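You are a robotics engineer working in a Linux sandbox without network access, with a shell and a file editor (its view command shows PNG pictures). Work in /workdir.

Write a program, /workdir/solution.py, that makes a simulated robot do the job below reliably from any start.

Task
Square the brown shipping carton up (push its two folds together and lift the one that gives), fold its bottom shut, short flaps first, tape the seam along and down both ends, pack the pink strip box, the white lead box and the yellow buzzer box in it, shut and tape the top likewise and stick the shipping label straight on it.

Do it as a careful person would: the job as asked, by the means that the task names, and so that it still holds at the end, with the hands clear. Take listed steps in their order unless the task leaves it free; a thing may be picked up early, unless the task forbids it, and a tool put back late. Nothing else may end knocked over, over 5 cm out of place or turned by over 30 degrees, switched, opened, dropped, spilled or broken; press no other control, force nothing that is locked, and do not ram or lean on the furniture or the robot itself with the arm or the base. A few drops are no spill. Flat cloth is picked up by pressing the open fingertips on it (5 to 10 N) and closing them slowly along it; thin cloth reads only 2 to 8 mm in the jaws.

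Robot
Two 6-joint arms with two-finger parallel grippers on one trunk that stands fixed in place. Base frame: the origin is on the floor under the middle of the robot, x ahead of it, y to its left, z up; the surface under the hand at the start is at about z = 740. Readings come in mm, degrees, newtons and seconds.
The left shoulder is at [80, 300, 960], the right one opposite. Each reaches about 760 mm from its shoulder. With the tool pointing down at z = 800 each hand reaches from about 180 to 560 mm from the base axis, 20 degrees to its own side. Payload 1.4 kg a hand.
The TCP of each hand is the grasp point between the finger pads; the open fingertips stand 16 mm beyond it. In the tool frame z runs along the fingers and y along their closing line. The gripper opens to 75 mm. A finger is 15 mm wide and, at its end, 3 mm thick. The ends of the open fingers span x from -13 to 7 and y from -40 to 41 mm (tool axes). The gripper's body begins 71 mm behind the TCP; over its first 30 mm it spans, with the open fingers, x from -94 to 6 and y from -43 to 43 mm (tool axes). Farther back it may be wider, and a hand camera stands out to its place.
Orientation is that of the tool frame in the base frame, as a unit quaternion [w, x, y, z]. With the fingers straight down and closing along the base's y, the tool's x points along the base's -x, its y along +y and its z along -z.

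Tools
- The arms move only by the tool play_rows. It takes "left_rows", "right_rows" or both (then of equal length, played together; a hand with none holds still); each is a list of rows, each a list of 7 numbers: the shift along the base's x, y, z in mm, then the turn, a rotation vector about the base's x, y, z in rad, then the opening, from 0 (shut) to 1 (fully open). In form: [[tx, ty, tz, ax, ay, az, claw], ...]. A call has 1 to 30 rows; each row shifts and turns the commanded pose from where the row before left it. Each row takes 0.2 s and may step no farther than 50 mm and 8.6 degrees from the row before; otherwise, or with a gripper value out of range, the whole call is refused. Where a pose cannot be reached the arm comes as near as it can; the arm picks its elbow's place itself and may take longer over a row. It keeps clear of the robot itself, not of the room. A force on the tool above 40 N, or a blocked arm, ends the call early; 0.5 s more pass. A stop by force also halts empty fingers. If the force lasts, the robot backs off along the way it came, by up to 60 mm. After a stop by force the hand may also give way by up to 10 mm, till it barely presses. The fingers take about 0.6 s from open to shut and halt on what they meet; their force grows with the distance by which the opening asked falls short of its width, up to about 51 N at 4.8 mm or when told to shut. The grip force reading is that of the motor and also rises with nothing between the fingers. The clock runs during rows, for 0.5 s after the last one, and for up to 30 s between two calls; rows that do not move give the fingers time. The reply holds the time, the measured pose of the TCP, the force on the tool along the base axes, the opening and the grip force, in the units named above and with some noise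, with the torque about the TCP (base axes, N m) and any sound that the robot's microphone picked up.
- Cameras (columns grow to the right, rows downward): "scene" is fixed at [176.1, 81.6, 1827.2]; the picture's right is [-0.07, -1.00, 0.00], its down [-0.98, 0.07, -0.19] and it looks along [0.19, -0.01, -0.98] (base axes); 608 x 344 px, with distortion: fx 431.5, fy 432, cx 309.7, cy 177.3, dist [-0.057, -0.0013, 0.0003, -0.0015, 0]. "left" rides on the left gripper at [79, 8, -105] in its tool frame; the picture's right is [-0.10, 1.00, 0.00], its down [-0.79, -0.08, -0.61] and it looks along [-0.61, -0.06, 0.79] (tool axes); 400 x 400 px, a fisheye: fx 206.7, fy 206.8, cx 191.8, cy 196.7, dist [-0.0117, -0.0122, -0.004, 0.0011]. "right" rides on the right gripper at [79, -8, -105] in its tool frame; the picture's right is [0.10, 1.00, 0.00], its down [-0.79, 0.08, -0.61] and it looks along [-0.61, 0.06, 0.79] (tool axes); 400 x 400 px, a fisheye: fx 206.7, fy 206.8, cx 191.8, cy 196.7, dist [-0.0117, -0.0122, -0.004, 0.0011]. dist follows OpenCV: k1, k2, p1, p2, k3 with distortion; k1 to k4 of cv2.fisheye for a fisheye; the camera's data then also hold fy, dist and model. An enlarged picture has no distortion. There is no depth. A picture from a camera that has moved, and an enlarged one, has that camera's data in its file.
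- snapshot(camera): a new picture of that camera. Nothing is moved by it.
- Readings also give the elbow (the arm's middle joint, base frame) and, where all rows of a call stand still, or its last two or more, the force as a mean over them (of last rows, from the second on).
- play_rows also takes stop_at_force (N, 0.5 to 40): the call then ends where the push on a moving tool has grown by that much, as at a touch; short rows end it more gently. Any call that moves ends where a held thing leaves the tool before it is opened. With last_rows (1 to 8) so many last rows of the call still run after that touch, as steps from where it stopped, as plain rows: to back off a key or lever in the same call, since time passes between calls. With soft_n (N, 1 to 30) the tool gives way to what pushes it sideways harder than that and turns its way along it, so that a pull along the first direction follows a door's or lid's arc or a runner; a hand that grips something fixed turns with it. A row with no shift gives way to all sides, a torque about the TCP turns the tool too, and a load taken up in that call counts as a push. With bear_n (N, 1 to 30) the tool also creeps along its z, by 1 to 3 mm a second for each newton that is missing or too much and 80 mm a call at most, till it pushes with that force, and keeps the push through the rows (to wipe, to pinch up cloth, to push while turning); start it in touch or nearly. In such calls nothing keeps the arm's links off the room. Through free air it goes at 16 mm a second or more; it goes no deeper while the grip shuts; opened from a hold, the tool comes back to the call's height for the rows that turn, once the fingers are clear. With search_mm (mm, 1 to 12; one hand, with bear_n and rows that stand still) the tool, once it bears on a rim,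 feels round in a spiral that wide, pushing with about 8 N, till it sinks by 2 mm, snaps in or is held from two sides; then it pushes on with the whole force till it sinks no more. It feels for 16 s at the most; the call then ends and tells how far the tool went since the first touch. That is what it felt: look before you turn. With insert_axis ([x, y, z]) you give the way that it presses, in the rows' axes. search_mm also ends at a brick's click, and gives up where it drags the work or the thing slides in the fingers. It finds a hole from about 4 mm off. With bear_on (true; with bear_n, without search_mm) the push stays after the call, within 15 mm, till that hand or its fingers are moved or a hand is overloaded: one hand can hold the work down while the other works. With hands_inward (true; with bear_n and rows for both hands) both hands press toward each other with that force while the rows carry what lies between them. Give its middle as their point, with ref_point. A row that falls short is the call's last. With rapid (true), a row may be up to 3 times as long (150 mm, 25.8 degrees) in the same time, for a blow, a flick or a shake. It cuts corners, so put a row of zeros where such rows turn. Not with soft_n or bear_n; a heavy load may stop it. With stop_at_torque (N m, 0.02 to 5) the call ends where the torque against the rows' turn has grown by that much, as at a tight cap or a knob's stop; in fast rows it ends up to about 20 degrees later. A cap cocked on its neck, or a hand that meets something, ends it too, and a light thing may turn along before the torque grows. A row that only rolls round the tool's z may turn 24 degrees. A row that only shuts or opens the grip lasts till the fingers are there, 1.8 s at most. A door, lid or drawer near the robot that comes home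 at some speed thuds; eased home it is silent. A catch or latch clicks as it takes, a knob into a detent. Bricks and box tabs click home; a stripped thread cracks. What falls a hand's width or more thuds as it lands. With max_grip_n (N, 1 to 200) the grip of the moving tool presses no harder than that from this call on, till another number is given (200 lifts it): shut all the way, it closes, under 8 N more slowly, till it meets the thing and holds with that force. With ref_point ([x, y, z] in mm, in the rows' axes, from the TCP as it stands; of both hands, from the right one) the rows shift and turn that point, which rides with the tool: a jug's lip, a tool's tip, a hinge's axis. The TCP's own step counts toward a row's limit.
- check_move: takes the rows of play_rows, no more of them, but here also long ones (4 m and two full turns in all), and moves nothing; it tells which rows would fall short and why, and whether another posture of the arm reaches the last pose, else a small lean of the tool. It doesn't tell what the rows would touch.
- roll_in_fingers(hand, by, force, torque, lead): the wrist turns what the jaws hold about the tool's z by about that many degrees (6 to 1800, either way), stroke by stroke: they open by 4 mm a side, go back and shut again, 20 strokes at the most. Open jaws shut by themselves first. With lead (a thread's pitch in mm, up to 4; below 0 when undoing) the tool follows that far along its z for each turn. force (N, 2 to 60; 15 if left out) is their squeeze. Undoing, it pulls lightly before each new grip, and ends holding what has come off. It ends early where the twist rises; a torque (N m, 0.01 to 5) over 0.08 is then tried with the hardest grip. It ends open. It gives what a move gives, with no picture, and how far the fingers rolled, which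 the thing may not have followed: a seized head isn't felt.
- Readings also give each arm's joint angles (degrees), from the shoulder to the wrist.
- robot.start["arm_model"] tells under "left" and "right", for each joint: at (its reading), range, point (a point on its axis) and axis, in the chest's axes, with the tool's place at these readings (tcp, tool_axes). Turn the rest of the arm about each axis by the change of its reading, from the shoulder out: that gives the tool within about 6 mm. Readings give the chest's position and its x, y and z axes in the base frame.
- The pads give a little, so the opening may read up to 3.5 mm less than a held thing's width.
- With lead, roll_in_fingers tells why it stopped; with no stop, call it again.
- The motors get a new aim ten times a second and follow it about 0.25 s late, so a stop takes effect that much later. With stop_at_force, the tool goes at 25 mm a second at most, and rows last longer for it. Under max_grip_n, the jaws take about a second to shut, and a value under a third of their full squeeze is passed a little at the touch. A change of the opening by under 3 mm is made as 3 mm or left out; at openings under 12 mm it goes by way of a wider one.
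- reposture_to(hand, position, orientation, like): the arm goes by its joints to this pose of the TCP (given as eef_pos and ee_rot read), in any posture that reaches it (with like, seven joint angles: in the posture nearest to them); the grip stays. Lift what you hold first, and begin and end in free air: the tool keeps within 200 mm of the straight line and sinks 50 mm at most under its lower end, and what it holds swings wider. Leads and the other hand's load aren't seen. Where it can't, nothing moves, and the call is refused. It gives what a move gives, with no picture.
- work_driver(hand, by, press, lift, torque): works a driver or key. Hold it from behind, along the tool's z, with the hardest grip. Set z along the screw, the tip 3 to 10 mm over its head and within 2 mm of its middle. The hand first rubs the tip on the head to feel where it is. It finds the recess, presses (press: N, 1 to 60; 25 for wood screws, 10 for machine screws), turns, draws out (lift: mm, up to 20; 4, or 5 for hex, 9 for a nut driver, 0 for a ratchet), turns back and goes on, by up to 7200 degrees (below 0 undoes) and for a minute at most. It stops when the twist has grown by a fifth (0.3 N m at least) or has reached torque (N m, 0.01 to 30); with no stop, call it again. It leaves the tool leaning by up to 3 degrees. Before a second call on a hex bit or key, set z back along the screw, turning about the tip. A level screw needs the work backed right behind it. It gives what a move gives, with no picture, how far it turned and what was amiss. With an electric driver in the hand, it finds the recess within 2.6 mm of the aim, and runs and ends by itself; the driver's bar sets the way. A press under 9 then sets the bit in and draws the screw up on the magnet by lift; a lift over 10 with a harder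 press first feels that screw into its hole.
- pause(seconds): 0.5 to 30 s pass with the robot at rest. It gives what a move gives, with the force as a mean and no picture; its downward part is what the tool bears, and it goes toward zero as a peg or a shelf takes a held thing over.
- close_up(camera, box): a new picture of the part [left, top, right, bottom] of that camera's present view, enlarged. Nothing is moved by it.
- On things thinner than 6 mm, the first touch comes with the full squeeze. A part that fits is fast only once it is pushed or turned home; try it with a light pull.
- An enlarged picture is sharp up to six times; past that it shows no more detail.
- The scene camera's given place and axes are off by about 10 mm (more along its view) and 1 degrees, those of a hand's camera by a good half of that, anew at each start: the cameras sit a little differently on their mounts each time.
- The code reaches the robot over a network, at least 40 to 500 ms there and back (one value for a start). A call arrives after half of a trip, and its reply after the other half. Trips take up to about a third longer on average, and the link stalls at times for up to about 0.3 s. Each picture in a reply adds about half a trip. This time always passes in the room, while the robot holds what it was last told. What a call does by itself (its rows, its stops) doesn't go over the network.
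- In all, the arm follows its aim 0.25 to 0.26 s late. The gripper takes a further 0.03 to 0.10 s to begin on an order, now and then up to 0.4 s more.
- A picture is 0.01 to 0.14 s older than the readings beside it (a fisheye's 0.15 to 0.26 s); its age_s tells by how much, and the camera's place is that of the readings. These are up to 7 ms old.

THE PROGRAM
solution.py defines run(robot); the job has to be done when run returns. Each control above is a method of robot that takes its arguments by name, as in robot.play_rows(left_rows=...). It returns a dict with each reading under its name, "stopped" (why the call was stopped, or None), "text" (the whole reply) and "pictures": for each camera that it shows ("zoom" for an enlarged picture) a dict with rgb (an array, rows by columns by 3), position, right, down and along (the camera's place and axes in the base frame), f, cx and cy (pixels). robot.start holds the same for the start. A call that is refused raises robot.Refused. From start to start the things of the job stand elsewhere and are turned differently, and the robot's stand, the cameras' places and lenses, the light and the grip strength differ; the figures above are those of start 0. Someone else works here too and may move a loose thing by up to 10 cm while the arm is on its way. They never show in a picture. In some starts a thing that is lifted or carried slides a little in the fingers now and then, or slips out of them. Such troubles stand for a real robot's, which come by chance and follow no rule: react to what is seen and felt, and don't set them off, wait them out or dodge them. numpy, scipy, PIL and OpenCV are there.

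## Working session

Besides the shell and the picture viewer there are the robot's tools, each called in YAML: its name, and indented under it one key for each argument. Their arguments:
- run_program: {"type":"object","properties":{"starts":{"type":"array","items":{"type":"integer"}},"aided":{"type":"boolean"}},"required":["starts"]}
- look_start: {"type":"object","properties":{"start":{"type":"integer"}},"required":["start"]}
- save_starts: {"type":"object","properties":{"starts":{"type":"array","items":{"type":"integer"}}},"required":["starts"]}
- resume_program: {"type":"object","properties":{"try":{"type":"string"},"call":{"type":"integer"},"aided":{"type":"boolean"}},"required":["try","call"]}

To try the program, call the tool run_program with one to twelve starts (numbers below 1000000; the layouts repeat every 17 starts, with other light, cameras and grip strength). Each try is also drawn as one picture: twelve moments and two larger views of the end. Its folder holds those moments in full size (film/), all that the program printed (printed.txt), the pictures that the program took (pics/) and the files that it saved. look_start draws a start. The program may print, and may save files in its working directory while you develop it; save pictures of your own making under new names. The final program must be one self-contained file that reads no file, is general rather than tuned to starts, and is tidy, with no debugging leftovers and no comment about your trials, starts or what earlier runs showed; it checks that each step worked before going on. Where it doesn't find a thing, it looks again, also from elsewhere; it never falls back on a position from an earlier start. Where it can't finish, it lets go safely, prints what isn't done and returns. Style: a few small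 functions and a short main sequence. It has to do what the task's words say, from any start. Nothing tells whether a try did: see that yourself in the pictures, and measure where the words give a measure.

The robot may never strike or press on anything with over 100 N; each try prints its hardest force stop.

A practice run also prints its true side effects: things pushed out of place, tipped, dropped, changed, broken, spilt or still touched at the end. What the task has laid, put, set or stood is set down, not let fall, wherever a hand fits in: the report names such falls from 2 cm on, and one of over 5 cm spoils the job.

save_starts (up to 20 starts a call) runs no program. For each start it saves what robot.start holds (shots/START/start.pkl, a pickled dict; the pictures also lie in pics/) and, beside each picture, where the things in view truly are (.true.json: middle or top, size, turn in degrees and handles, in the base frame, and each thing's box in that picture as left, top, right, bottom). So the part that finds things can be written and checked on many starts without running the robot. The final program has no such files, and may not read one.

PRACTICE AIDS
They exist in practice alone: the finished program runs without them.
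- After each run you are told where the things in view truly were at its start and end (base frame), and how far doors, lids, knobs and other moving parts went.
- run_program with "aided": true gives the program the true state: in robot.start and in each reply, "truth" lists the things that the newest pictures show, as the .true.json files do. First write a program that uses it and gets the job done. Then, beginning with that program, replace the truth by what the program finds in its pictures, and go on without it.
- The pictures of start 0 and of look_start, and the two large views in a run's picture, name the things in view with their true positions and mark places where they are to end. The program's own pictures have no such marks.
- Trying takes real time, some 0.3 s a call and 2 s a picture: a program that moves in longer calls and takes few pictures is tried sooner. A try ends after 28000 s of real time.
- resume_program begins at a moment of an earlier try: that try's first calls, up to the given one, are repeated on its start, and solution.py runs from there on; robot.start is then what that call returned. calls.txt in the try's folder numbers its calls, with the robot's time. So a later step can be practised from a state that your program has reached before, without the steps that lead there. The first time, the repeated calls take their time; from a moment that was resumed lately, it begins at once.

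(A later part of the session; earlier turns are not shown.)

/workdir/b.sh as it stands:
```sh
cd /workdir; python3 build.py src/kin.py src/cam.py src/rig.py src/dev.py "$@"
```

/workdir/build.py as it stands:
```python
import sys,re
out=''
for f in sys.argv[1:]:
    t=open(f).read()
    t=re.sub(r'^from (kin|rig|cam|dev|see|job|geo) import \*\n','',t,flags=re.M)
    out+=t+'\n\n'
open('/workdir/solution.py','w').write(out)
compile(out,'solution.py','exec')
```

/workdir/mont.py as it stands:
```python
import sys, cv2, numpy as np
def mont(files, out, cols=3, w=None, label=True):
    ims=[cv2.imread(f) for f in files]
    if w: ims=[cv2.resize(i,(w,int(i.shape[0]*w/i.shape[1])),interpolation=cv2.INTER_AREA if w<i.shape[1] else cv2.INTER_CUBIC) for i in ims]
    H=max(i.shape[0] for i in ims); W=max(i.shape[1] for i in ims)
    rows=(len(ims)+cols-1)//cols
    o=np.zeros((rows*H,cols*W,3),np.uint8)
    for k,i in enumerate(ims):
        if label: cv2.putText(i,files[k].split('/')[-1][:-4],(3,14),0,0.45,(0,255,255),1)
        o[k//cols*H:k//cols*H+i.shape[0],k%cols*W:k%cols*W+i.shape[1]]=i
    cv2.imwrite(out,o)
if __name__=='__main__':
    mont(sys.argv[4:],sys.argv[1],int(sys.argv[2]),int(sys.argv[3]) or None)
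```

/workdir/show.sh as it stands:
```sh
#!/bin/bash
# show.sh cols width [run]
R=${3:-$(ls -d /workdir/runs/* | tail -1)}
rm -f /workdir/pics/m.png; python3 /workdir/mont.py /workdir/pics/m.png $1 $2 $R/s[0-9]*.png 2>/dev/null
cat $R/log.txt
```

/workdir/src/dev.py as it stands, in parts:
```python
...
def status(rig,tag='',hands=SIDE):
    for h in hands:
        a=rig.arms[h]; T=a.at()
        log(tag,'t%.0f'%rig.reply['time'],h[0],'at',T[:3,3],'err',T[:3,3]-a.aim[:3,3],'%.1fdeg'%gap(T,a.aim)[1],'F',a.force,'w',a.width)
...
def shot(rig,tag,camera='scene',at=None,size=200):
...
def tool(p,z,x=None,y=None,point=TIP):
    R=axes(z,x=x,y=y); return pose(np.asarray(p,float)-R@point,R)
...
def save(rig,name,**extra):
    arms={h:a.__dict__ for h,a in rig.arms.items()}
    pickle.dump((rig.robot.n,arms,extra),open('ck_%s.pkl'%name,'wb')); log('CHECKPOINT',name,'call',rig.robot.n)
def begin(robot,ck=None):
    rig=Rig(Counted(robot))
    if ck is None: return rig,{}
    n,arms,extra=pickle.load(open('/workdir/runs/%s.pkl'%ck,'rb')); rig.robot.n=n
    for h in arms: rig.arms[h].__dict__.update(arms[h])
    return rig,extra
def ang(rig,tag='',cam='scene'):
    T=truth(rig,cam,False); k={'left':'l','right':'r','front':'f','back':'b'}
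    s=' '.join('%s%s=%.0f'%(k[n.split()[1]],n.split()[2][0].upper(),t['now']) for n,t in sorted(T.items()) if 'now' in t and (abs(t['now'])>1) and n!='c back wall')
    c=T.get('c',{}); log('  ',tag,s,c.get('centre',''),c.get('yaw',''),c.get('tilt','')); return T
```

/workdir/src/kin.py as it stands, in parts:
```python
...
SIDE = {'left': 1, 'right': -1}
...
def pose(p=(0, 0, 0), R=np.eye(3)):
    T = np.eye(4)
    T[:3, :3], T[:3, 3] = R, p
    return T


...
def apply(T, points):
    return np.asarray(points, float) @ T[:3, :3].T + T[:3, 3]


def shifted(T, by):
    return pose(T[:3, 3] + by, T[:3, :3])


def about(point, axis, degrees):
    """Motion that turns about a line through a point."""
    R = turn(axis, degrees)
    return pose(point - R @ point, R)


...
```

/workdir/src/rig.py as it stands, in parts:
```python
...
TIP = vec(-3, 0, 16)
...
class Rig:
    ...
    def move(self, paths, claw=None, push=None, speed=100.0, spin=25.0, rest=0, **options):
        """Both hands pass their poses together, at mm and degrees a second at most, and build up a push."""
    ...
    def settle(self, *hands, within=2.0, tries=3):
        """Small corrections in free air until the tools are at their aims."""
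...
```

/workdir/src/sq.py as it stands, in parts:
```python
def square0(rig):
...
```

resume_program:
  try: "023_start0"
  call: 54
  aided: true

```text
start 0: the program ran to its end; ended at 109 s after 39 calls; force stops 0; side effects: none; picture: runs/025_start0/film.png
truly, at the start (base frame, mm): pink strip box middle [420.0, 270.0, 758.0], turned 171.0 degrees; brown shipping carton inside top [348.0, 84.0, 818.0], turned -87.0 degrees; white lead box middle [317.0, 406.0, 759.0], turned -175.0 degrees; yellow buzzer box middle [477.0, 471.0, 757.0], turned 65.0 degrees; shipping label middle [613.0, -229.0, 815.0], turned -101.0 degrees; brown shipping carton back bottom flap middle [311.0, -68.0, 751.0], turned to 0.0 degrees (shut 90.0, open 0.0); brown shipping carton front bottom flap middle [303.0, 81.0, 742.0], turned to 0.0 degrees (shut 90.0, open 0.0); brown shipping carton left bottom flap middle [306.0, 117.0, 748.0], turned to 0.0 degrees (shut 90.0, open 0.0); brown shipping carton back wall middle [400.0, -64.0, 751.0], turned to 178.0 degrees (shut 90.0, open 0.0); brown shipping carton left wall middle [390.0, 121.0, 748.0], turned to 2.0 degrees (shut 90.0, open 0.0); brown shipping carton back top flap middle [489.0, -59.0, 751.0], turned to 0.0 degrees (shut 90.0, open 0.0); brown shipping carton front top flap middle [481.0, 91.0, 742.0], turned to 0.0 degrees (shut 90.0, open 0.0); brown shipping carton left top flap middle [475.0, 126.0, 748.0], turned to 0.0 degrees (shut 90.0, open 0.0)
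truly, at the end (base frame, mm): brown shipping carton middle [299.0, -15.0, 866.0], turned -22.0 degrees; pink strip box middle [420.0, 270.0, 758.0], turned 171.0 degrees; brown shipping carton inside top [328.0, 56.0, 911.0], turned -22.0 degrees; white lead box middle [317.0, 406.0, 759.0], turned -175.0 degrees; yellow buzzer box middle [477.0, 471.0, 757.0], turned 65.0 degrees; shipping label middle [613.0, -229.0, 815.0], turned -101.0 degrees; brown shipping carton right bottom flap middle [473.0, -32.0, 951.0], turned to 0.0 degrees (shut 90.0, open 0.0); brown shipping carton back bottom flap middle [442.0, 38.0, 955.0], turned to -0.0 degrees (shut 90.0, open 0.0); brown shipping carton front bottom flap middle [299.0, -15.0, 955.0], turned to 0.0 degrees (shut 90.0, open 0.0); brown shipping carton left bottom flap middle [268.0, 54.0, 951.0], turned to 0.2 degrees (shut 90.0, open 0.0); brown shipping carton right wall middle [473.0, -32.0, 866.0], turned to 41.5 degrees (shut 90.0, open 0.0); brown shipping carton back wall middle [442.0, 38.0, 866.0], turned to 138.5 degrees (shut 90.0, open 0.0); brown shipping carton left wall middle [268.0, 54.0, 866.0], turned to 41.5 degrees (shut 90.0, open 0.0); brown shipping carton right top flap middle [473.0, -32.0, 782.0], turned to -0.0 degrees (shut 90.0, open 0.0); brown shipping carton back top flap middle [442.0, 38.0, 778.0], turned to -0.5 degrees (shut 90.0, open 0.0); brown shipping carton front top flap middle [299.0, -15.0, 778.0], turned to 0.3 degrees (shut 90.0, open 0.0)
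truly, parts that move: brown shipping carton back bottom flap turns from 90 (shut) to 0 (open) degrees: 0 at the start, 0 to 0 on the way, -0 at the end; brown shipping carton front bottom flap turns from 90 (shut) to 0 (open) degrees: 0 at the start, 0 to 0 on the way, 0 at the end; brown shipping carton left bottom flap turns from 90 (shut) to 0 (open) degrees: 0 at the start, 0 to 0.2 on the way, 0.2 at the end; brown shipping carton back wall turns from 90 (shut) to 0 (open) degrees: 178 at the start, 123.3 to 178 on the way, 138.5 at the end; brown shipping carton left wall turns from 90 (shut) to 0 (open) degrees: 2 at the start, 2 to 56.7 on the way, 41.5 at the end; brown shipping carton back top flap turns from 90 (shut) to 0 (open) degrees: 0 at the start, -0.5 to 0.2 on the way, -0.5 at the end; brown shipping carton front top flap turns from 90 (shut) to 0 (open) degrees: 0 at the start, 0 to 0.3 on the way, 0.3 at the end; brown shipping carton left top flap turns from 90 (shut) to 0 (open) degrees: 0 at the start, 0 to 0 on the way, 0 at the end
```

```bash
cd /workdir; ./show.sh 3 520 | cut -c1-110
```

```text
UNREACHABLE left [306.7 108.2 875.5] (array([  -6.3,   19. ,  156.2,  -24.2,  -61.1, -122.4]), np.float64(-4.3
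UNREACHABLE left [306.7 108.2 875.5] (array([  -6.3,   19. ,  156.2,  -24.2,  -61.1, -122.4]), np.float64(-4.3
   on lW=45 rW=45 [301.0, 6.0, 866.0] -33.0 90
 t78 l at [305.7 105.2 875.2] err [-0.9 -3.  -0.3] 7.5deg F [-0.3  1.  -0.7] w 67.6
 t78 r at [436.9 -62.7 868.8] err [-20.4  21.5  -6.7] 4.7deg F [ 4.8 -1.3 -2.6] w 68.0
UNREACHABLE left [312.1 112.1 875.5] (array([  -5.1,   19.6,  153.6,  -19. ,  -62. , -118.7]), np.float64(-0.6
   sq lW=44 rW=44 [300.0, 4.0, 866.0] -32.0 90
 t79 l at [341.8 115.3 887. ] err [18.9 -4.7 11.5] 5.7deg F [-1.9 -1.9  0.7] w 67.6
 t79 r at [415.4 -74.8 870.9] err [-25.7  21.1  -4.5] 5.5deg F [ 4.5 -0.6 -2.8] w 68.0
   sq lW=44 rW=44 [300.0, 4.0, 866.0] -32.0 90
 t80 l at [349.3 120.3 884.5] err [ 8.3 -8.4  9.1] 4.1deg F [-2.  -1.8  2. ] w 67.6
 t80 r at [400.6 -83.9 872.6] err [-22.4  20.8  -2.8] 5.0deg F [ 3.4 -0.5 -2.6] w 68.0
   sq lW=44 rW=44 [300.0, 4.0, 866.0] -32.0 90
 t82 l at [364.5 123.3 885.4] err [  4.2 -10.9   9.9] 3.5deg F [-2.2 -1.7  2. ] w 67.6
 t82 r at [386.1 -92.7 874.6] err [-17.6  17.5  -0.9] 4.3deg F [ 3.4 -0.8 -1.8] w 68.0
   sq lW=44 rW=44 [300.0, 4.0, 866.0] -32.0 90
 t83 l at [379.8 123.5 883.9] err [ -2.4 -12.7   8.5] 3.0deg F [-3.1 -3.   1.2] w 67.6
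 t83 r at [371.1 -97.4 876.6] err [-10.7  14.9   1.1] 3.6deg F [ 3.2 -1.  -2.1] w 68.0
   eased lW=44 rW=44 [300.0, 4.0, 866.0] -32.0 90
 t84 l at [384.6 140.6 880.8] err [ 2.4 -1.6  5.3] 1.6deg F [-2.1 -1.6  1.1] w 67.6
 t84 r at [ 382.3 -116.3  878.3] err [0.6 1.9 2.8] 1.5deg F [-1.4  1.1 -0.7] w 68.0
CHECKPOINT resq call 72
   up lW=44 rW=44 [300.0, 4.0, 866.0] -32.0 90
 t87 l at [383.3 141.4 961.6] err [ 1.  -0.8  1.1] 1.2deg F [ 0.5 -1.5 -1.4] w 67.6
 t87 r at [ 383.7 -116.9  961.7] err [1.9 1.3 1.2] 1.5deg F [-0.2  0.8 -1.8] w 68.0
   fold 30 lW=44 rW=44 [300.0, 4.0, 866.0] -32.0 90
 t88 l at [382.9 119.2 961.3] err [0.7 0.4 1.8] 1.1deg F [ 0.4  0.8 -2. ] w 67.6
 t88 r at [380.8 -91.6 961.6] err [-1.   3.1  2.1] 1.2deg F [-0.1 -0.6 -1.7] w 68.0
   fold 60 lW=44 rW=44 [298.0, -2.0, 866.0] -30.0 90
 t90 l at [382.6 102.6 949.6] err [0.4 1.8 0.3] 0.9deg F [ 0.6  1.1 -2.8] w 67.6
 t90 r at [379.2 -74.8 948.5] err [-2.6  2.  -0.7] 1.0deg F [-0.7  0.5 -2.3] w 68.0
   fold 80 lW=42 rW=42 [296.0, -9.0, 866.0] -26.0 90
 t91 l at [381.9  94.  938.7] err [-0.2  1.   0.2] 0.7deg F [ 0.1  0.4 -3.2] w 67.6
 t91 r at [382.3 -67.4 941.9] err [0.4 1.6 3.5] 1.1deg F [-3.8 -0.7 -1. ] w 68.0
   fold 100 lW=41 rW=41 [297.0, -10.0, 866.0] -23.0 90
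 t92 l at [383.   86.3 930.1] err [ 0.8 -2.6  3.8] 1.5deg F [-3.4  1.7  0.8] w 67.6
 t92 r at [382.1 -61.6 928.4] err [0.2 3.3 2.2] 1.0deg F [-3.5 -1.5 -1. ] w 68.0
   fold 115 lW=40 rW=40 [297.0, -10.0, 866.0] -23.0 90
 t93 l at [384.6  82.2 930. ] err [ 2.4 -6.1 13. ] 3.1deg F [-4.4  2.2  2.9] w 67.6
 t93 r at [380.7 -60.8 918.4] err [-1.2  3.5  1.4] 1.0deg F [-4.  -1.4 -0.7] w 68.0
   off lW=42 rW=42 [299.0, -15.0, 866.0] -22.0 90
   off lW=42 rW=42 [299.0, -15.0, 866.0] -22.0 90
   off lW=42 rW=42 [299.0, -15.0, 866.0] -22.0 90
```

View /workdir/pics/m.png

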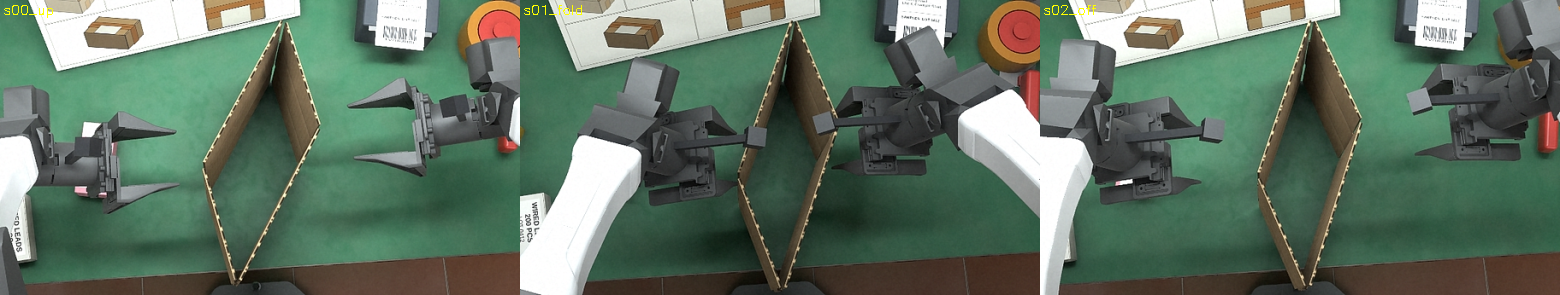

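```bash
cd /workdir; cat > src/tip.py <<'E'
def tip0(rig,C):
    L,R=rig.arms['left'],rig.arms['right']; u,v=C[:3,0],C[:3,1]
    P=lambda *a:apply(C,a)
    R.point=TIP+(0,9,0)
    rig.move({'right':R.aim,'left':L.aim},push={'right':-1*u-6*Z,'left':0*u})
    K=pose(P(0,0,79),np.column_stack([u,Z,-v]))
    G=58
    def hold(K,h,b=5,a=10,out=114,w=14,up=0,point=TIP):
        s=SIDE[h]; ku,kw,kh=K[:3,:3].T
        return tool(apply(K,(-s*out,w,up)),s*ku-kw*np.tan(np.radians(b))-kh*np.tan(np.radians(a)),y=-s*kw,point=point)
    low,high=TIP+(0,G/2+1.5,0),TIP-(0,G/2+1.5,0)
    rig.move({'left':[shifted(L.aim,-15*u+10*Z),shifted(L.aim,-30*u+70*Z)]})
    rig.move({'left':hold(K,'left',35,10,135,50,point=low)},claw={'left':G/75}); L.point=high
    rig.move({'left':[hold(K,'left',35,10,119,45,point=low),hold(K,'left',35,10,119,27,point=low)]},push={'left':[0*u,-6*Z]},speed=40); ang(rig,'left on')
    rig.move({'right':shifted(R.aim,10*u+12*Z)},push={'right':0*u}); R.point=TIP
    rig.move({'right':[shifted(R.aim,30*u),hold(K,'right',out=150,w=20)]},claw={'right':G/75}); rig.settle('right')
    rig.move({'right':hold(K,'right',out=116,w=20)},speed=40); ang(rig,'right on'); status(rig)
    L.point=low
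    rig.move({'left':[hold(K,'left',7,10,115,27,point=low),hold(K,'left',5,10,119,-15,point=low)]},push={'left':0*u},speed=50); ang(rig,'left slid'); status(rig); L.point=TIP
    both=lambda K,b=5,a=10,out=111:{h:hold(K,h,b,a,out) for h in SIDE}
    rig.move(both(K),push={h:10*SIDE[h]*u for h in SIDE}); ang(rig,'squeeze'); status(rig)
    shot(rig,'sq',at=P(0,0,80),size=220)
    K1=pose((K[0,3],0,K[2,3]+70),np.column_stack([-Y,Z,-X])); A=apply(K1,(0,14,0)); u=-Y
    path=[shifted(K,40*Z),K1]+[about(A,u,-a)@K1 for a in range(10,91,10)]
    for i0,i1 in ((0,2),(2,5),(5,8),(8,11)):
        rig.move({h:[both(path[i],max(0,7-i*1.5),10+i)[h] for i in range(i0,i1)] for h in SIDE},push={h:10*SIDE[h]*u+.5*Z for h in SIDE}); ang(rig,'turned'); status(rig)
    K=path[-1].copy(); K[2,3]=740+122
    rig.move(both(K,0,20),speed=50); T=ang(rig,'down'); status(rig)
    K[2,3]=866
    rig.move(both(K,0,20,116),push={h:0*u for h in SIDE}); ang(rig,'eased'); status(rig)
    shot(rig,'down',at=P(0,0,150),size=220)
    return K
def shorts0(rig,K,top=115):
    u,w,c=K[:3,0],K[:3,1],K[:3,3]
    def hand(h,p,b):
        s=SIDE[h]; b=np.radians(b); return tool(p,s*u*np.cos(b)-Z*np.sin(b),y=-s*w)
    def fl(a,r=32):
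        b=np.interp(a,[0,90,120],[25,55,72]); a=np.radians(a)
        return {h:hand(h,c+46.5*Z-SIDE[h]*(u*(110-r*np.sin(a)+6*np.cos(a))+10*w)+Z*(r*np.cos(a)+6*np.sin(a)),b) for h in SIDE}
    rig.move(fl(0),speed=60); ang(rig,'up'); status(rig)
    for a0,a1 in ((0,30),(30,60),(60,80),(80,100),(100,top)):
        rig.move({h:[fl(a)[h] for a in range(a0,a1+1,5)] for h in SIDE},speed=50); ang(rig,'fold %d'%a1); status(rig)
    shot(rig,'fold',at=c+50*Z,size=200)
    rig.move({h:shifted(rig.arms[h].aim,25*Z) for h in SIDE},speed=30); ang(rig,'off')
    rig.move({h:shifted(rig.arms[h].aim,50*Z-70*SIDE[h]*u) for h in SIDE},speed=50); ang(rig,'off'); rig.robot.pause(seconds=10); ang(rig,'off')
    shot(rig,'off',at=c+50*Z,size=200)
E
cat > src/exp5.py <<'E'
def run(robot):
    rig,_=begin(robot); C=square0(rig); K=tip0(rig,C); save(rig,'stand',K=K); shorts0(rig,K)
E
./b.sh src/sq.py src/tip.py src/exp5.py
```

```text
(no output)
```

run_program:
  starts: [0]
  aided: true

```text
start 0: the program ran to its end; ended at 85 s after 72 calls; force stops 0; side effects: none; picture: runs/026_start0/film.png
truly, at the start (base frame, mm): pink strip box middle [420.0, 270.0, 758.0], turned 171.0 degrees; brown shipping carton inside top [348.0, 84.0, 818.0], turned -87.0 degrees; white lead box middle [317.0, 406.0, 759.0], turned -175.0 degrees; yellow buzzer box middle [477.0, 471.0, 757.0], turned 65.0 degrees; shipping label middle [613.0, -229.0, 815.0], turned -101.0 degrees; brown shipping carton back bottom flap middle [311.0, -68.0, 751.0], turned to 0.0 degrees (shut 90.0, open 0.0); brown shipping carton front bottom flap middle [303.0, 81.0, 742.0], turned to 0.0 degrees (shut 90.0, open 0.0); brown shipping carton left bottom flap middle [306.0, 117.0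, 748.0], turned to 0.0 degrees (shut 90.0, open 0.0); brown shipping carton back wall middle [400.0, -64.0, 751.0], turned to 178.0 degrees (shut 90.0, open 0.0); brown shipping carton left wall middle [390.0, 121.0, 748.0], turned to 2.0 degrees (shut 90.0, open 0.0); brown shipping carton back top flap middle [489.0, -59.0, 751.0], turned to 0.0 degrees (shut 90.0, open 0.0); brown shipping carton front top flap middle [481.0, 91.0, 742.0], turned to 0.0 degrees (shut 90.0, open 0.0); brown shipping carton left top flap middle [475.0, 126.0, 748.0], turned to 0.0 degrees (shut 90.0, open 0.0)
truly, at the end (base frame, mm): brown shipping carton middle [347.0, 1.0, 866.0], turned -36.0 degrees; pink strip box middle [420.0, 270.0, 758.0], turned 171.0 degrees; brown shipping carton inside top [392.0, 64.0, 911.0], turned -36.0 degrees; white lead box middle [317.0, 406.0, 759.0], turned -175.0 degrees; yellow buzzer box middle [477.0, 471.0, 757.0], turned 65.0 degrees; shipping label middle [613.0, -229.0, 815.0], turned -101.0 degrees; brown shipping carton left bottom flap middle [334.0, 70.0, 951.0], turned to 0.2 degrees (shut 90.0, open 0.0); brown shipping carton right bottom flap middle [512.0, -62.0, 951.0], turned to 0.1 degrees (shut 90.0, open 0.0); brown shipping carton left wall middle [334.0, 70.0, 866.0], turned to 36.7 degrees (shut 90.0, open 0.0); brown shipping carton front bottom flap middle [347.0, 1.0, 955.0], turned to 0.1 degrees (shut 90.0, open 0.0); brown shipping carton back bottom flap middle [499.0, 7.0, 955.0], turned to 0.0 degrees (shut 90.0, open 0.0); brown shipping carton right wall middle [513.0, -62.0, 866.0], turned to 36.7 degrees (shut 90.0, open 0.0); brown shipping carton back wall middle [499.0, 7.0, 866.0], turned to 143.3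 degrees (shut 90.0, open 0.0); brown shipping carton left top flap middle [334.0, 70.0, 782.0], turned to 0.0 degrees (shut 90.0, open 0.0); brown shipping carton right top flap middle [512.0, -62.0, 782.0], turned to -0.0 degrees (shut 90.0, open 0.0); brown shipping carton front top flap middle [347.0, 1.0, 778.0], turned to 0.6 degrees (shut 90.0, open 0.0)
truly, parts that move: brown shipping carton back bottom flap turns from 90 (shut) to 0 (open) degrees: 0 at the start, 0 to 0 on the way, 0 at the end; brown shipping carton front bottom flap turns from 90 (shut) to 0 (open) degrees: 0 at the start, 0 to 0.1 on the way, 0.1 at the end; brown shipping carton left bottom flap turns from 90 (shut) to 0 (open) degrees: 0 at the start, 0 to 0.2 on the way, 0.2 at the end; brown shipping carton back wall turns from 90 (shut) to 0 (open) degrees: 178 at the start, 92.8 to 178 on the way, 143.3 at the end; brown shipping carton left wall turns from 90 (shut) to 0 (open) degrees: 2 at the start, 2 to 87.2 on the way, 36.7 at the end; brown shipping carton back top flap turns from 90 (shut) to 0 (open) degrees: 0 at the start, 0 to 0 on the way, 0 at the end; brown shipping carton front top flap turns from 90 (shut) to 0 (open) degrees: 0 at the start, 0 to 1.4 on the way, 0.6 at the end; brown shipping carton left top flap turns from 90 (shut) to 0 (open) degrees: 0 at the start, 0 to 0 on the way, 0 at the end
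```

```bash
cd /workdir; ./show.sh 2 520 | cut -c1-110
```

```text
   T: Kbf=0 Ktf=0 Kw=178 fbf=0 ftf=0 lbf=0 ltf=0 lw=2 {'c inside': ([355.0, 3.0, 818.0], -85.0, None)}
touch t20 l at [387.7 130.2 754.1] err [2.  1.9 1. ] 0.1deg F [-3.   0.3  2. ] w 0.0
touch t20 r at [ 425.4 -273.3  759.6] err [ 5.2 -7.1  5.2] 1.1deg F [ 2.9 -1.6  0.6] w 12.4
   squared lW=87   
   left on lW=85   
   right on lW=81 rW=81   
 t46 l at [384.1 119.5 879.7] err [-3.1 -1.1 -0.5] 0.2deg F [0.4 1.2 8.2] w 59.0
 t46 r at [ 403.4 -132.7  838.4] err [-1.6 -8.4 -1.9] 0.9deg F [ 0.9 -5.   1.6] w 57.8
   left slid lW=65   
 t49 l at [380.  142.8 845.2] err [-2.6  5.3  9.5] 2.5deg F [-2.7  3.6  6.7] w 58.0
 t49 r at [ 404.1 -128.6  837.5] err [-0.9 -4.3 -2.9] 0.9deg F [-0.5 -3.4  1.6] w 57.8
   squeeze lW=77 rW=77   
 t50 l at [380.1 137.9 848.2] err [-2.5  5.8 13.8] 3.2deg F [-4.6 15.1  8.5] w 58.0
 t50 r at [ 405.  -124.2  837. ] err [ 0.4 -4.9  2.6] 0.8deg F [  1.4 -11.1   3.2] w 58.0
   turned lW=83 rW=83 [404.0, 16.0, 802.0] -85.0 2
 t52 l at [395.4 129.4 905.9] err [2.1 3.3 1.4] 0.8deg F [-0.5 10.1 -3.9] w 58.6
 t52 r at [ 387.7 -128.6  905.1] err [-5.7 -2.5  0.6] 1.8deg F [  2.4 -11.2  -2. ] w 57.8
   turned lW=82 rW=82 [352.0, 6.0, 810.0] -79.0 30
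 t54 l at [386.5 125.  904.8] err [-7.1 -0.8 -1.9] 1.9deg F [-0.3  8.  -2.6] w 58.6
 t54 r at [ 396.  -127.3  908.8] err [ 2.4 -1.5  2.2] 0.8deg F [ 2.5 -8.4  0. ] w 58.0
   turned lW=79 rW=79 [318.0, 3.0, 845.0] -77.0 57
 t56 l at [389.5 123.1 912.2] err [-6.1 -2.3  2.6] 2.6deg F [-2.7  7.4 -3.5] w 58.8
 t56 r at [ 403.6 -126.9  915.2] err [ 8.1 -1.5  5.7] 2.5deg F [ 2.5 -7.8 -2.6] w 58.0
   turned fT=1 lW=50 rW=50 [344.0, -3.0, 866.0] -45.0 90
 t58 l at [394.1 109.2 918.7] err [ -5.2 -15.8   7.4] 4.1deg F [-3.4 -1.6  0.4] w 58.4
 t58 r at [ 394.1 -106.4  917.3] err [-5.2 18.6  6. ] 3.3deg F [-3.3  0.5  1.3] w 58.0
   down fT=1 lW=50 rW=50 [344.0, -3.0, 866.0] -45.0 90
 t60 l at [388.4 109.6 875.1] err [-10.9 -15.4   4.8] 3.5deg F [0.1 0.7 2.4] w 58.4
 t60 r at [ 388.6 -106.1  875.7] err [-10.8  18.9   5.5] 3.4deg F [-0.1  0.2  2.1] w 58.0
   eased fT=1 lW=50 rW=50 [344.0, -3.0, 866.0] -45.0 90
 t61 l at [400.6 130.4 873. ] err [ 1.3  0.4 -1.3] 0.1deg F [-0.2 -1.  -2.1] w 58.4
 t61 r at [ 401.7 -129.1  877.3] err [2.4 0.9 3. ] 0.7deg F [-1.9  2.  -0.5] w 58.0
CHECKPOINT stand call 52
   up fT=1 lW=50 rW=50 [344.0, -3.0, 866.0] -45.0 90
 t64 l at [373.3 130.1 951.4] err [-2.   0.9 -2.6] 1.1deg F [-0.5  0.  -1.1] w 58.4
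 t64 r at [ 396.9 -128.6  955.8] err [1.5 0.6 1.8] 0.6deg F [ 0.3  0.8 -2. ] w 58.0
   fold 30 fT=1 lW=50 rW=50 [344.0, -3.0, 866.0] -45.0 90
 t65 l at [377.4 111.7 958.4] err [2.  1.1 3.6] 1.0deg F [ 0.2  0.7 -3.2] w 58.4
 t65 r at [ 396.1 -109.   958.4] err [0.8 1.5 3.6] 1.4deg F [ 0.8 -0.5 -2.4] w 58.0
   fold 60 lW=45 rW=45 [344.0, 0.0, 866.0] -43.0 90
 t66 l at [375.5  94.6 948.5] err [0.2 0.1 1.4] 0.8deg F [-0.7  0.  -2.7] w 58.4
 t66 r at [394.2 -93.9 947. ] err [-1.2  0.6 -0.1] 1.0deg F [ 0.1  0.2 -2.4] w 58.0
   fold 80 lW=40 rW=40 [347.0, 2.0, 866.0] -39.0 90
 t67 l at [375.9  87.  939.3] err [ 0.6 -0.1  1. ] 0.5deg F [-0.2  0.5 -1.6] w 58.4
 t67 r at [396.8 -85.1 940.5] err [1.4 2.  2.1] 0.8deg F [-0.6 -1.  -1.3] w 58.0
   fold 100 lW=37 rW=37 [346.0, 1.0, 866.0] -36.0 90
 t68 l at [377.7  81.2 929.7] err [ 2.3 -1.4  1.4] 0.9deg F [-3.5  1.4 -1.3] w 58.4
 t68 r at [395.  -80.1 931.1] err [-0.3  2.6  2.8] 1.0deg F [-3.8 -1.1 -0.6] w 58.0
   fold 115 lW=37 rW=37 [347.0, 1.0, 866.0] -36.0 90
 t70 l at [376.6  79.3 923.8] err [ 1.3 -2.   3.4] 1.3deg F [-3.4  1.4 -0.2] w 58.4
 t70 r at [395.4 -76.6 925.8] err [0.  4.8 5.3] 2.0deg F [-4.4 -2.   1.2] w 57.8
   off lW=37 rW=37 [347.0, 1.0, 866.0] -36.0 90
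   off lW=37 rW=37 [347.0, 1.0, 866.0] -36.0 90
   off lW=37 rW=37 [347.0, 1.0, 866.0] -36.0 90
```

View /workdir/pics/m.png

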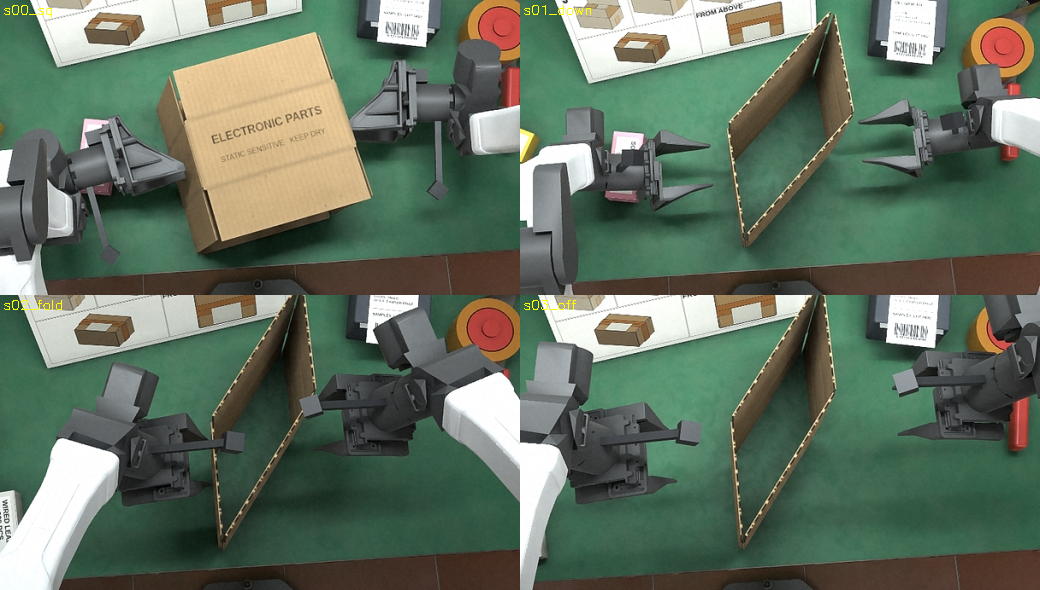

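```bash
cd /workdir && ls && cat b.sh show.sh && cat src/kin.py src/cam.py
```

```text
b.sh
build.py
calfit.py
calfit2.py
lib.py
mont.py
pics
runs
shots
show.sh
solution.py
src
start0
cd /workdir; python3 build.py src/kin.py src/cam.py src/rig.py src/dev.py "$@"
#!/bin/bash
# show.sh cols width [run]
R=${3:-$(ls -d /workdir/runs/* | tail -1)}
rm -f /workdir/pics/m.png; python3 /workdir/mont.py /workdir/pics/m.png $1 $2 $R/s[0-9]*.png 2>/dev/null
cat $R/log.txt
import numpy as np
import cv2
from scipy.optimize import least_squares
from scipy.spatial.transform import Rotation

X, Y, Z = np.eye(3)
SIDE = {'left': 1, 'right': -1}
DOWN = np.diag([-1.0, 1.0, -1.0])
JOINT_LOW = np.array([-140, -88, 16, -88, -88, -118.0])
JOINT_HIGH = np.array([140, 118, 175, 88, 88, 118.0])
WRIST_IN_TOOL = np.array([-44.0, 0.0, -166.3])
UPPER_ARM, FOREARM, FOREARM_BEND, WRIST_LINK = 264.0, 252.25, np.radians(13.77), 74.0


def vec(*values):
    return np.array(values, float)


def unit(v):
    return np.asarray(v, float) / np.linalg.norm(v)


def turn(axis, degrees):
    """Rotation matrix about an axis."""
    return cv2.Rodrigues(unit(axis) * np.radians(degrees))[0]


def rotvec(R):
    return Rotation.from_matrix(R).as_rotvec()


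def pose(p=(0, 0, 0), R=np.eye(3)):
    T = np.eye(4)
    T[:3, :3], T[:3, 3] = R, p
    return T


def inv(T):
    return pose(-T[:3, :3].T @ T[:3, 3], T[:3, :3].T)


def apply(T, points):
    return np.asarray(points, float) @ T[:3, :3].T + T[:3, 3]


def shifted(T, by):
    return pose(T[:3, 3] + by, T[:3, :3])


def about(point, axis, degrees):
    """Motion that turns about a line through a point."""
    R = turn(axis, degrees)
    return pose(point - R @ point, R)


def axes(z, x=None, y=None):
    """Tool orientation from the finger direction z and roughly one more axis."""
    z = unit(z)
    y = unit(np.cross(z, x)) if y is None else unit(y - z * np.dot(y, z))
    return np.column_stack([np.cross(y, z), y, z])


def blend(A, B, s):
    R = cv2.Rodrigues(s * rotvec(B[:3, :3] @ A[:3, :3].T))[0] @ A[:3, :3]
    return pose(A[:3, 3] + s * (B[:3, 3] - A[:3, 3]), R)


def gap(A, B):
    """Distance in mm and angle in degrees between two poses."""
    return np.linalg.norm(A[:3, 3] - B[:3, 3]), np.degrees(np.linalg.norm(rotvec(B[:3, :3] @ A[:3, :3].T)))


def arm_base(hand):
    return vec(60, 300 * SIDE[hand], 960)


def chain(hand, q):
    """Tool pose, joint points and joint axes for the joint angles q (degrees)."""
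    slew = turn(Z, q[0])
    out, across = slew @ X, slew @ Y
    lean = np.radians([q[1], q[1] + q[2], q[1] + q[2] + q[3]]) - [0, FOREARM_BEND, 0]
    points = [arm_base(hand), arm_base(hand) + 20 * out]
    for length, a in zip((UPPER_ARM, FOREARM, WRIST_LINK), lean):
        points.append(points[-1] + length * (np.sin(a) * out + np.cos(a) * Z))
    pitched = slew @ turn(Y, q[1] + q[2] + q[3] - 180)
    R = pitched @ turn(X, q[4]) @ DOWN @ turn(Z, q[5])
    T = pose(points[-1] - R @ WRIST_IN_TOOL, R)
    return T, np.array(points + points[-1:]), np.array([Z, across, across, across, pitched @ X, R[:, 2]])


def joints_for(hand, T):
    """Joint angles (degrees) of a tool pose, and how many degrees they keep from their ends."""
    R = T[:3, :3]
    wrist = apply(T, WRIST_IN_TOOL) - arm_base(hand)
    slew = np.arctan2(wrist[1], wrist[0])
    out, across = vec(np.cos(slew), np.sin(slew), 0), vec(-np.sin(slew), np.cos(slew), 0)
    swing = np.arcsin(np.clip(R[:, 2] @ across, -1, 1))
    pitch = np.arctan2(R[:, 2] @ out, R[2, 2]) % (2 * np.pi)
    r, z = wrist @ out - 20 - WRIST_LINK * np.sin(pitch), wrist[2] - WRIST_LINK * np.cos(pitch)
    c = (r * r + z * z - UPPER_ARM ** 2 - FOREARM ** 2) / (2 * UPPER_ARM * FOREARM)
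    bend = np.arccos(np.clip(c, -1, 1))
    shoulder = np.arctan2(r, z) - np.arctan2(FOREARM * np.sin(bend), UPPER_ARM + FOREARM * np.cos(bend))
    elbow = bend + FOREARM_BEND
    hinge = -np.cos(pitch) * out + np.sin(pitch) * Z
    roll = np.arctan2(hinge @ R[:, 1], -hinge @ R[:, 0])
    q = np.degrees([slew, shoulder, elbow, pitch - shoulder - elbow, swing, roll])
    return q, min((q - JOINT_LOW).min(), (JOINT_HIGH - q).min()) - 100 * max(0.0, c - 1)


def read_pose(reply, hand):
    w, x, y, z = reply[hand + '_ee_rot']
    return pose(reply[hand + '_eef_pos'], Rotation.from_quat([x, y, z, w]).as_matrix())


def read_joints(reply, hand):
    a, s = reply[hand + '_joint angles'], SIDE[hand]
    return vec(-s * a[0], a[1], a[3], a[4], s * (a[5] - 90), -s * a[6])
from kin import *


class View:
    """A picture with its lens and its pose T (camera to base frame)."""

    def __init__(self, picture):
        self.rgb = np.ascontiguousarray(picture['rgb'])
        u, _, vt = np.linalg.svd(np.column_stack([picture[k] for k in ('right', 'down', 'along')]))
        self.T = pose(picture['position'], u @ vt)
        self.f = vec(picture['f'], picture.get('fy', picture['f']))
        self.c = vec(picture['cx'], picture['cy'])
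        self.model, self.dist = picture.get('model'), np.asarray(picture.get('dist', []), float)

    def project(self, points, T=None):
        """Pixels of points in the base frame; nan where the lens cannot see them."""
        p = apply(inv(self.T if T is None else T), points)
        side = np.maximum(np.hypot(p[..., 0], p[..., 1]), 1e-9)
        angle, k = np.arctan2(side, p[..., 2]), self.dist
        if self.model == 'fisheye':
            a = angle ** 2
            r = angle * (1 + a * (k[0] + a * (k[1] + a * (k[2] + a * k[3]))))
            xy = p[..., :2] * np.where(angle < 1.25, r / side, np.nan)[..., None]
        else:
            xy = p[..., :2] / np.where(angle < 1.05, p[..., 2], np.nan)[..., None]
            if len(k):
                x, y = xy[..., 0], xy[..., 1]
                a = x * x + y * y
                g = 1 + a * (k[0] + a * (k[1] + a * k[4]))
                xy = np.stack([x * g + 2 * k[2] * x * y + k[3] * (a + 2 * x * x),
                               y * g + 2 * k[3] * x * y + k[2] * (a + 2 * y * y)], -1)
        return xy * self.f + self.c

    def rays(self, pixels):
        """Unit directions in the base frame through these pixels."""
        px = np.asarray(pixels, float).reshape(-1, 1, 2)
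        K = np.array([[self.f[0], 0, self.c[0]], [0, self.f[1], self.c[1]], [0, 0, 1]])
        undo = cv2.fisheye.undistortPoints if self.model == 'fisheye' else cv2.undistortPoints
        xy = undo(px, K, self.dist if len(self.dist) else np.zeros(5)).reshape(-1, 2)
        d = np.column_stack([xy, np.ones(len(xy))]) @ self.T[:3, :3].T
        return d / np.linalg.norm(d, axis=1, keepdims=True)

    def on_level(self, pixels, z):
        """Where the rays through these pixels meet the height z."""
        d = self.rays(pixels)
        return self.T[:3, 3] + d * ((z - self.T[2, 3]) / d[:, 2])[:, None]
```

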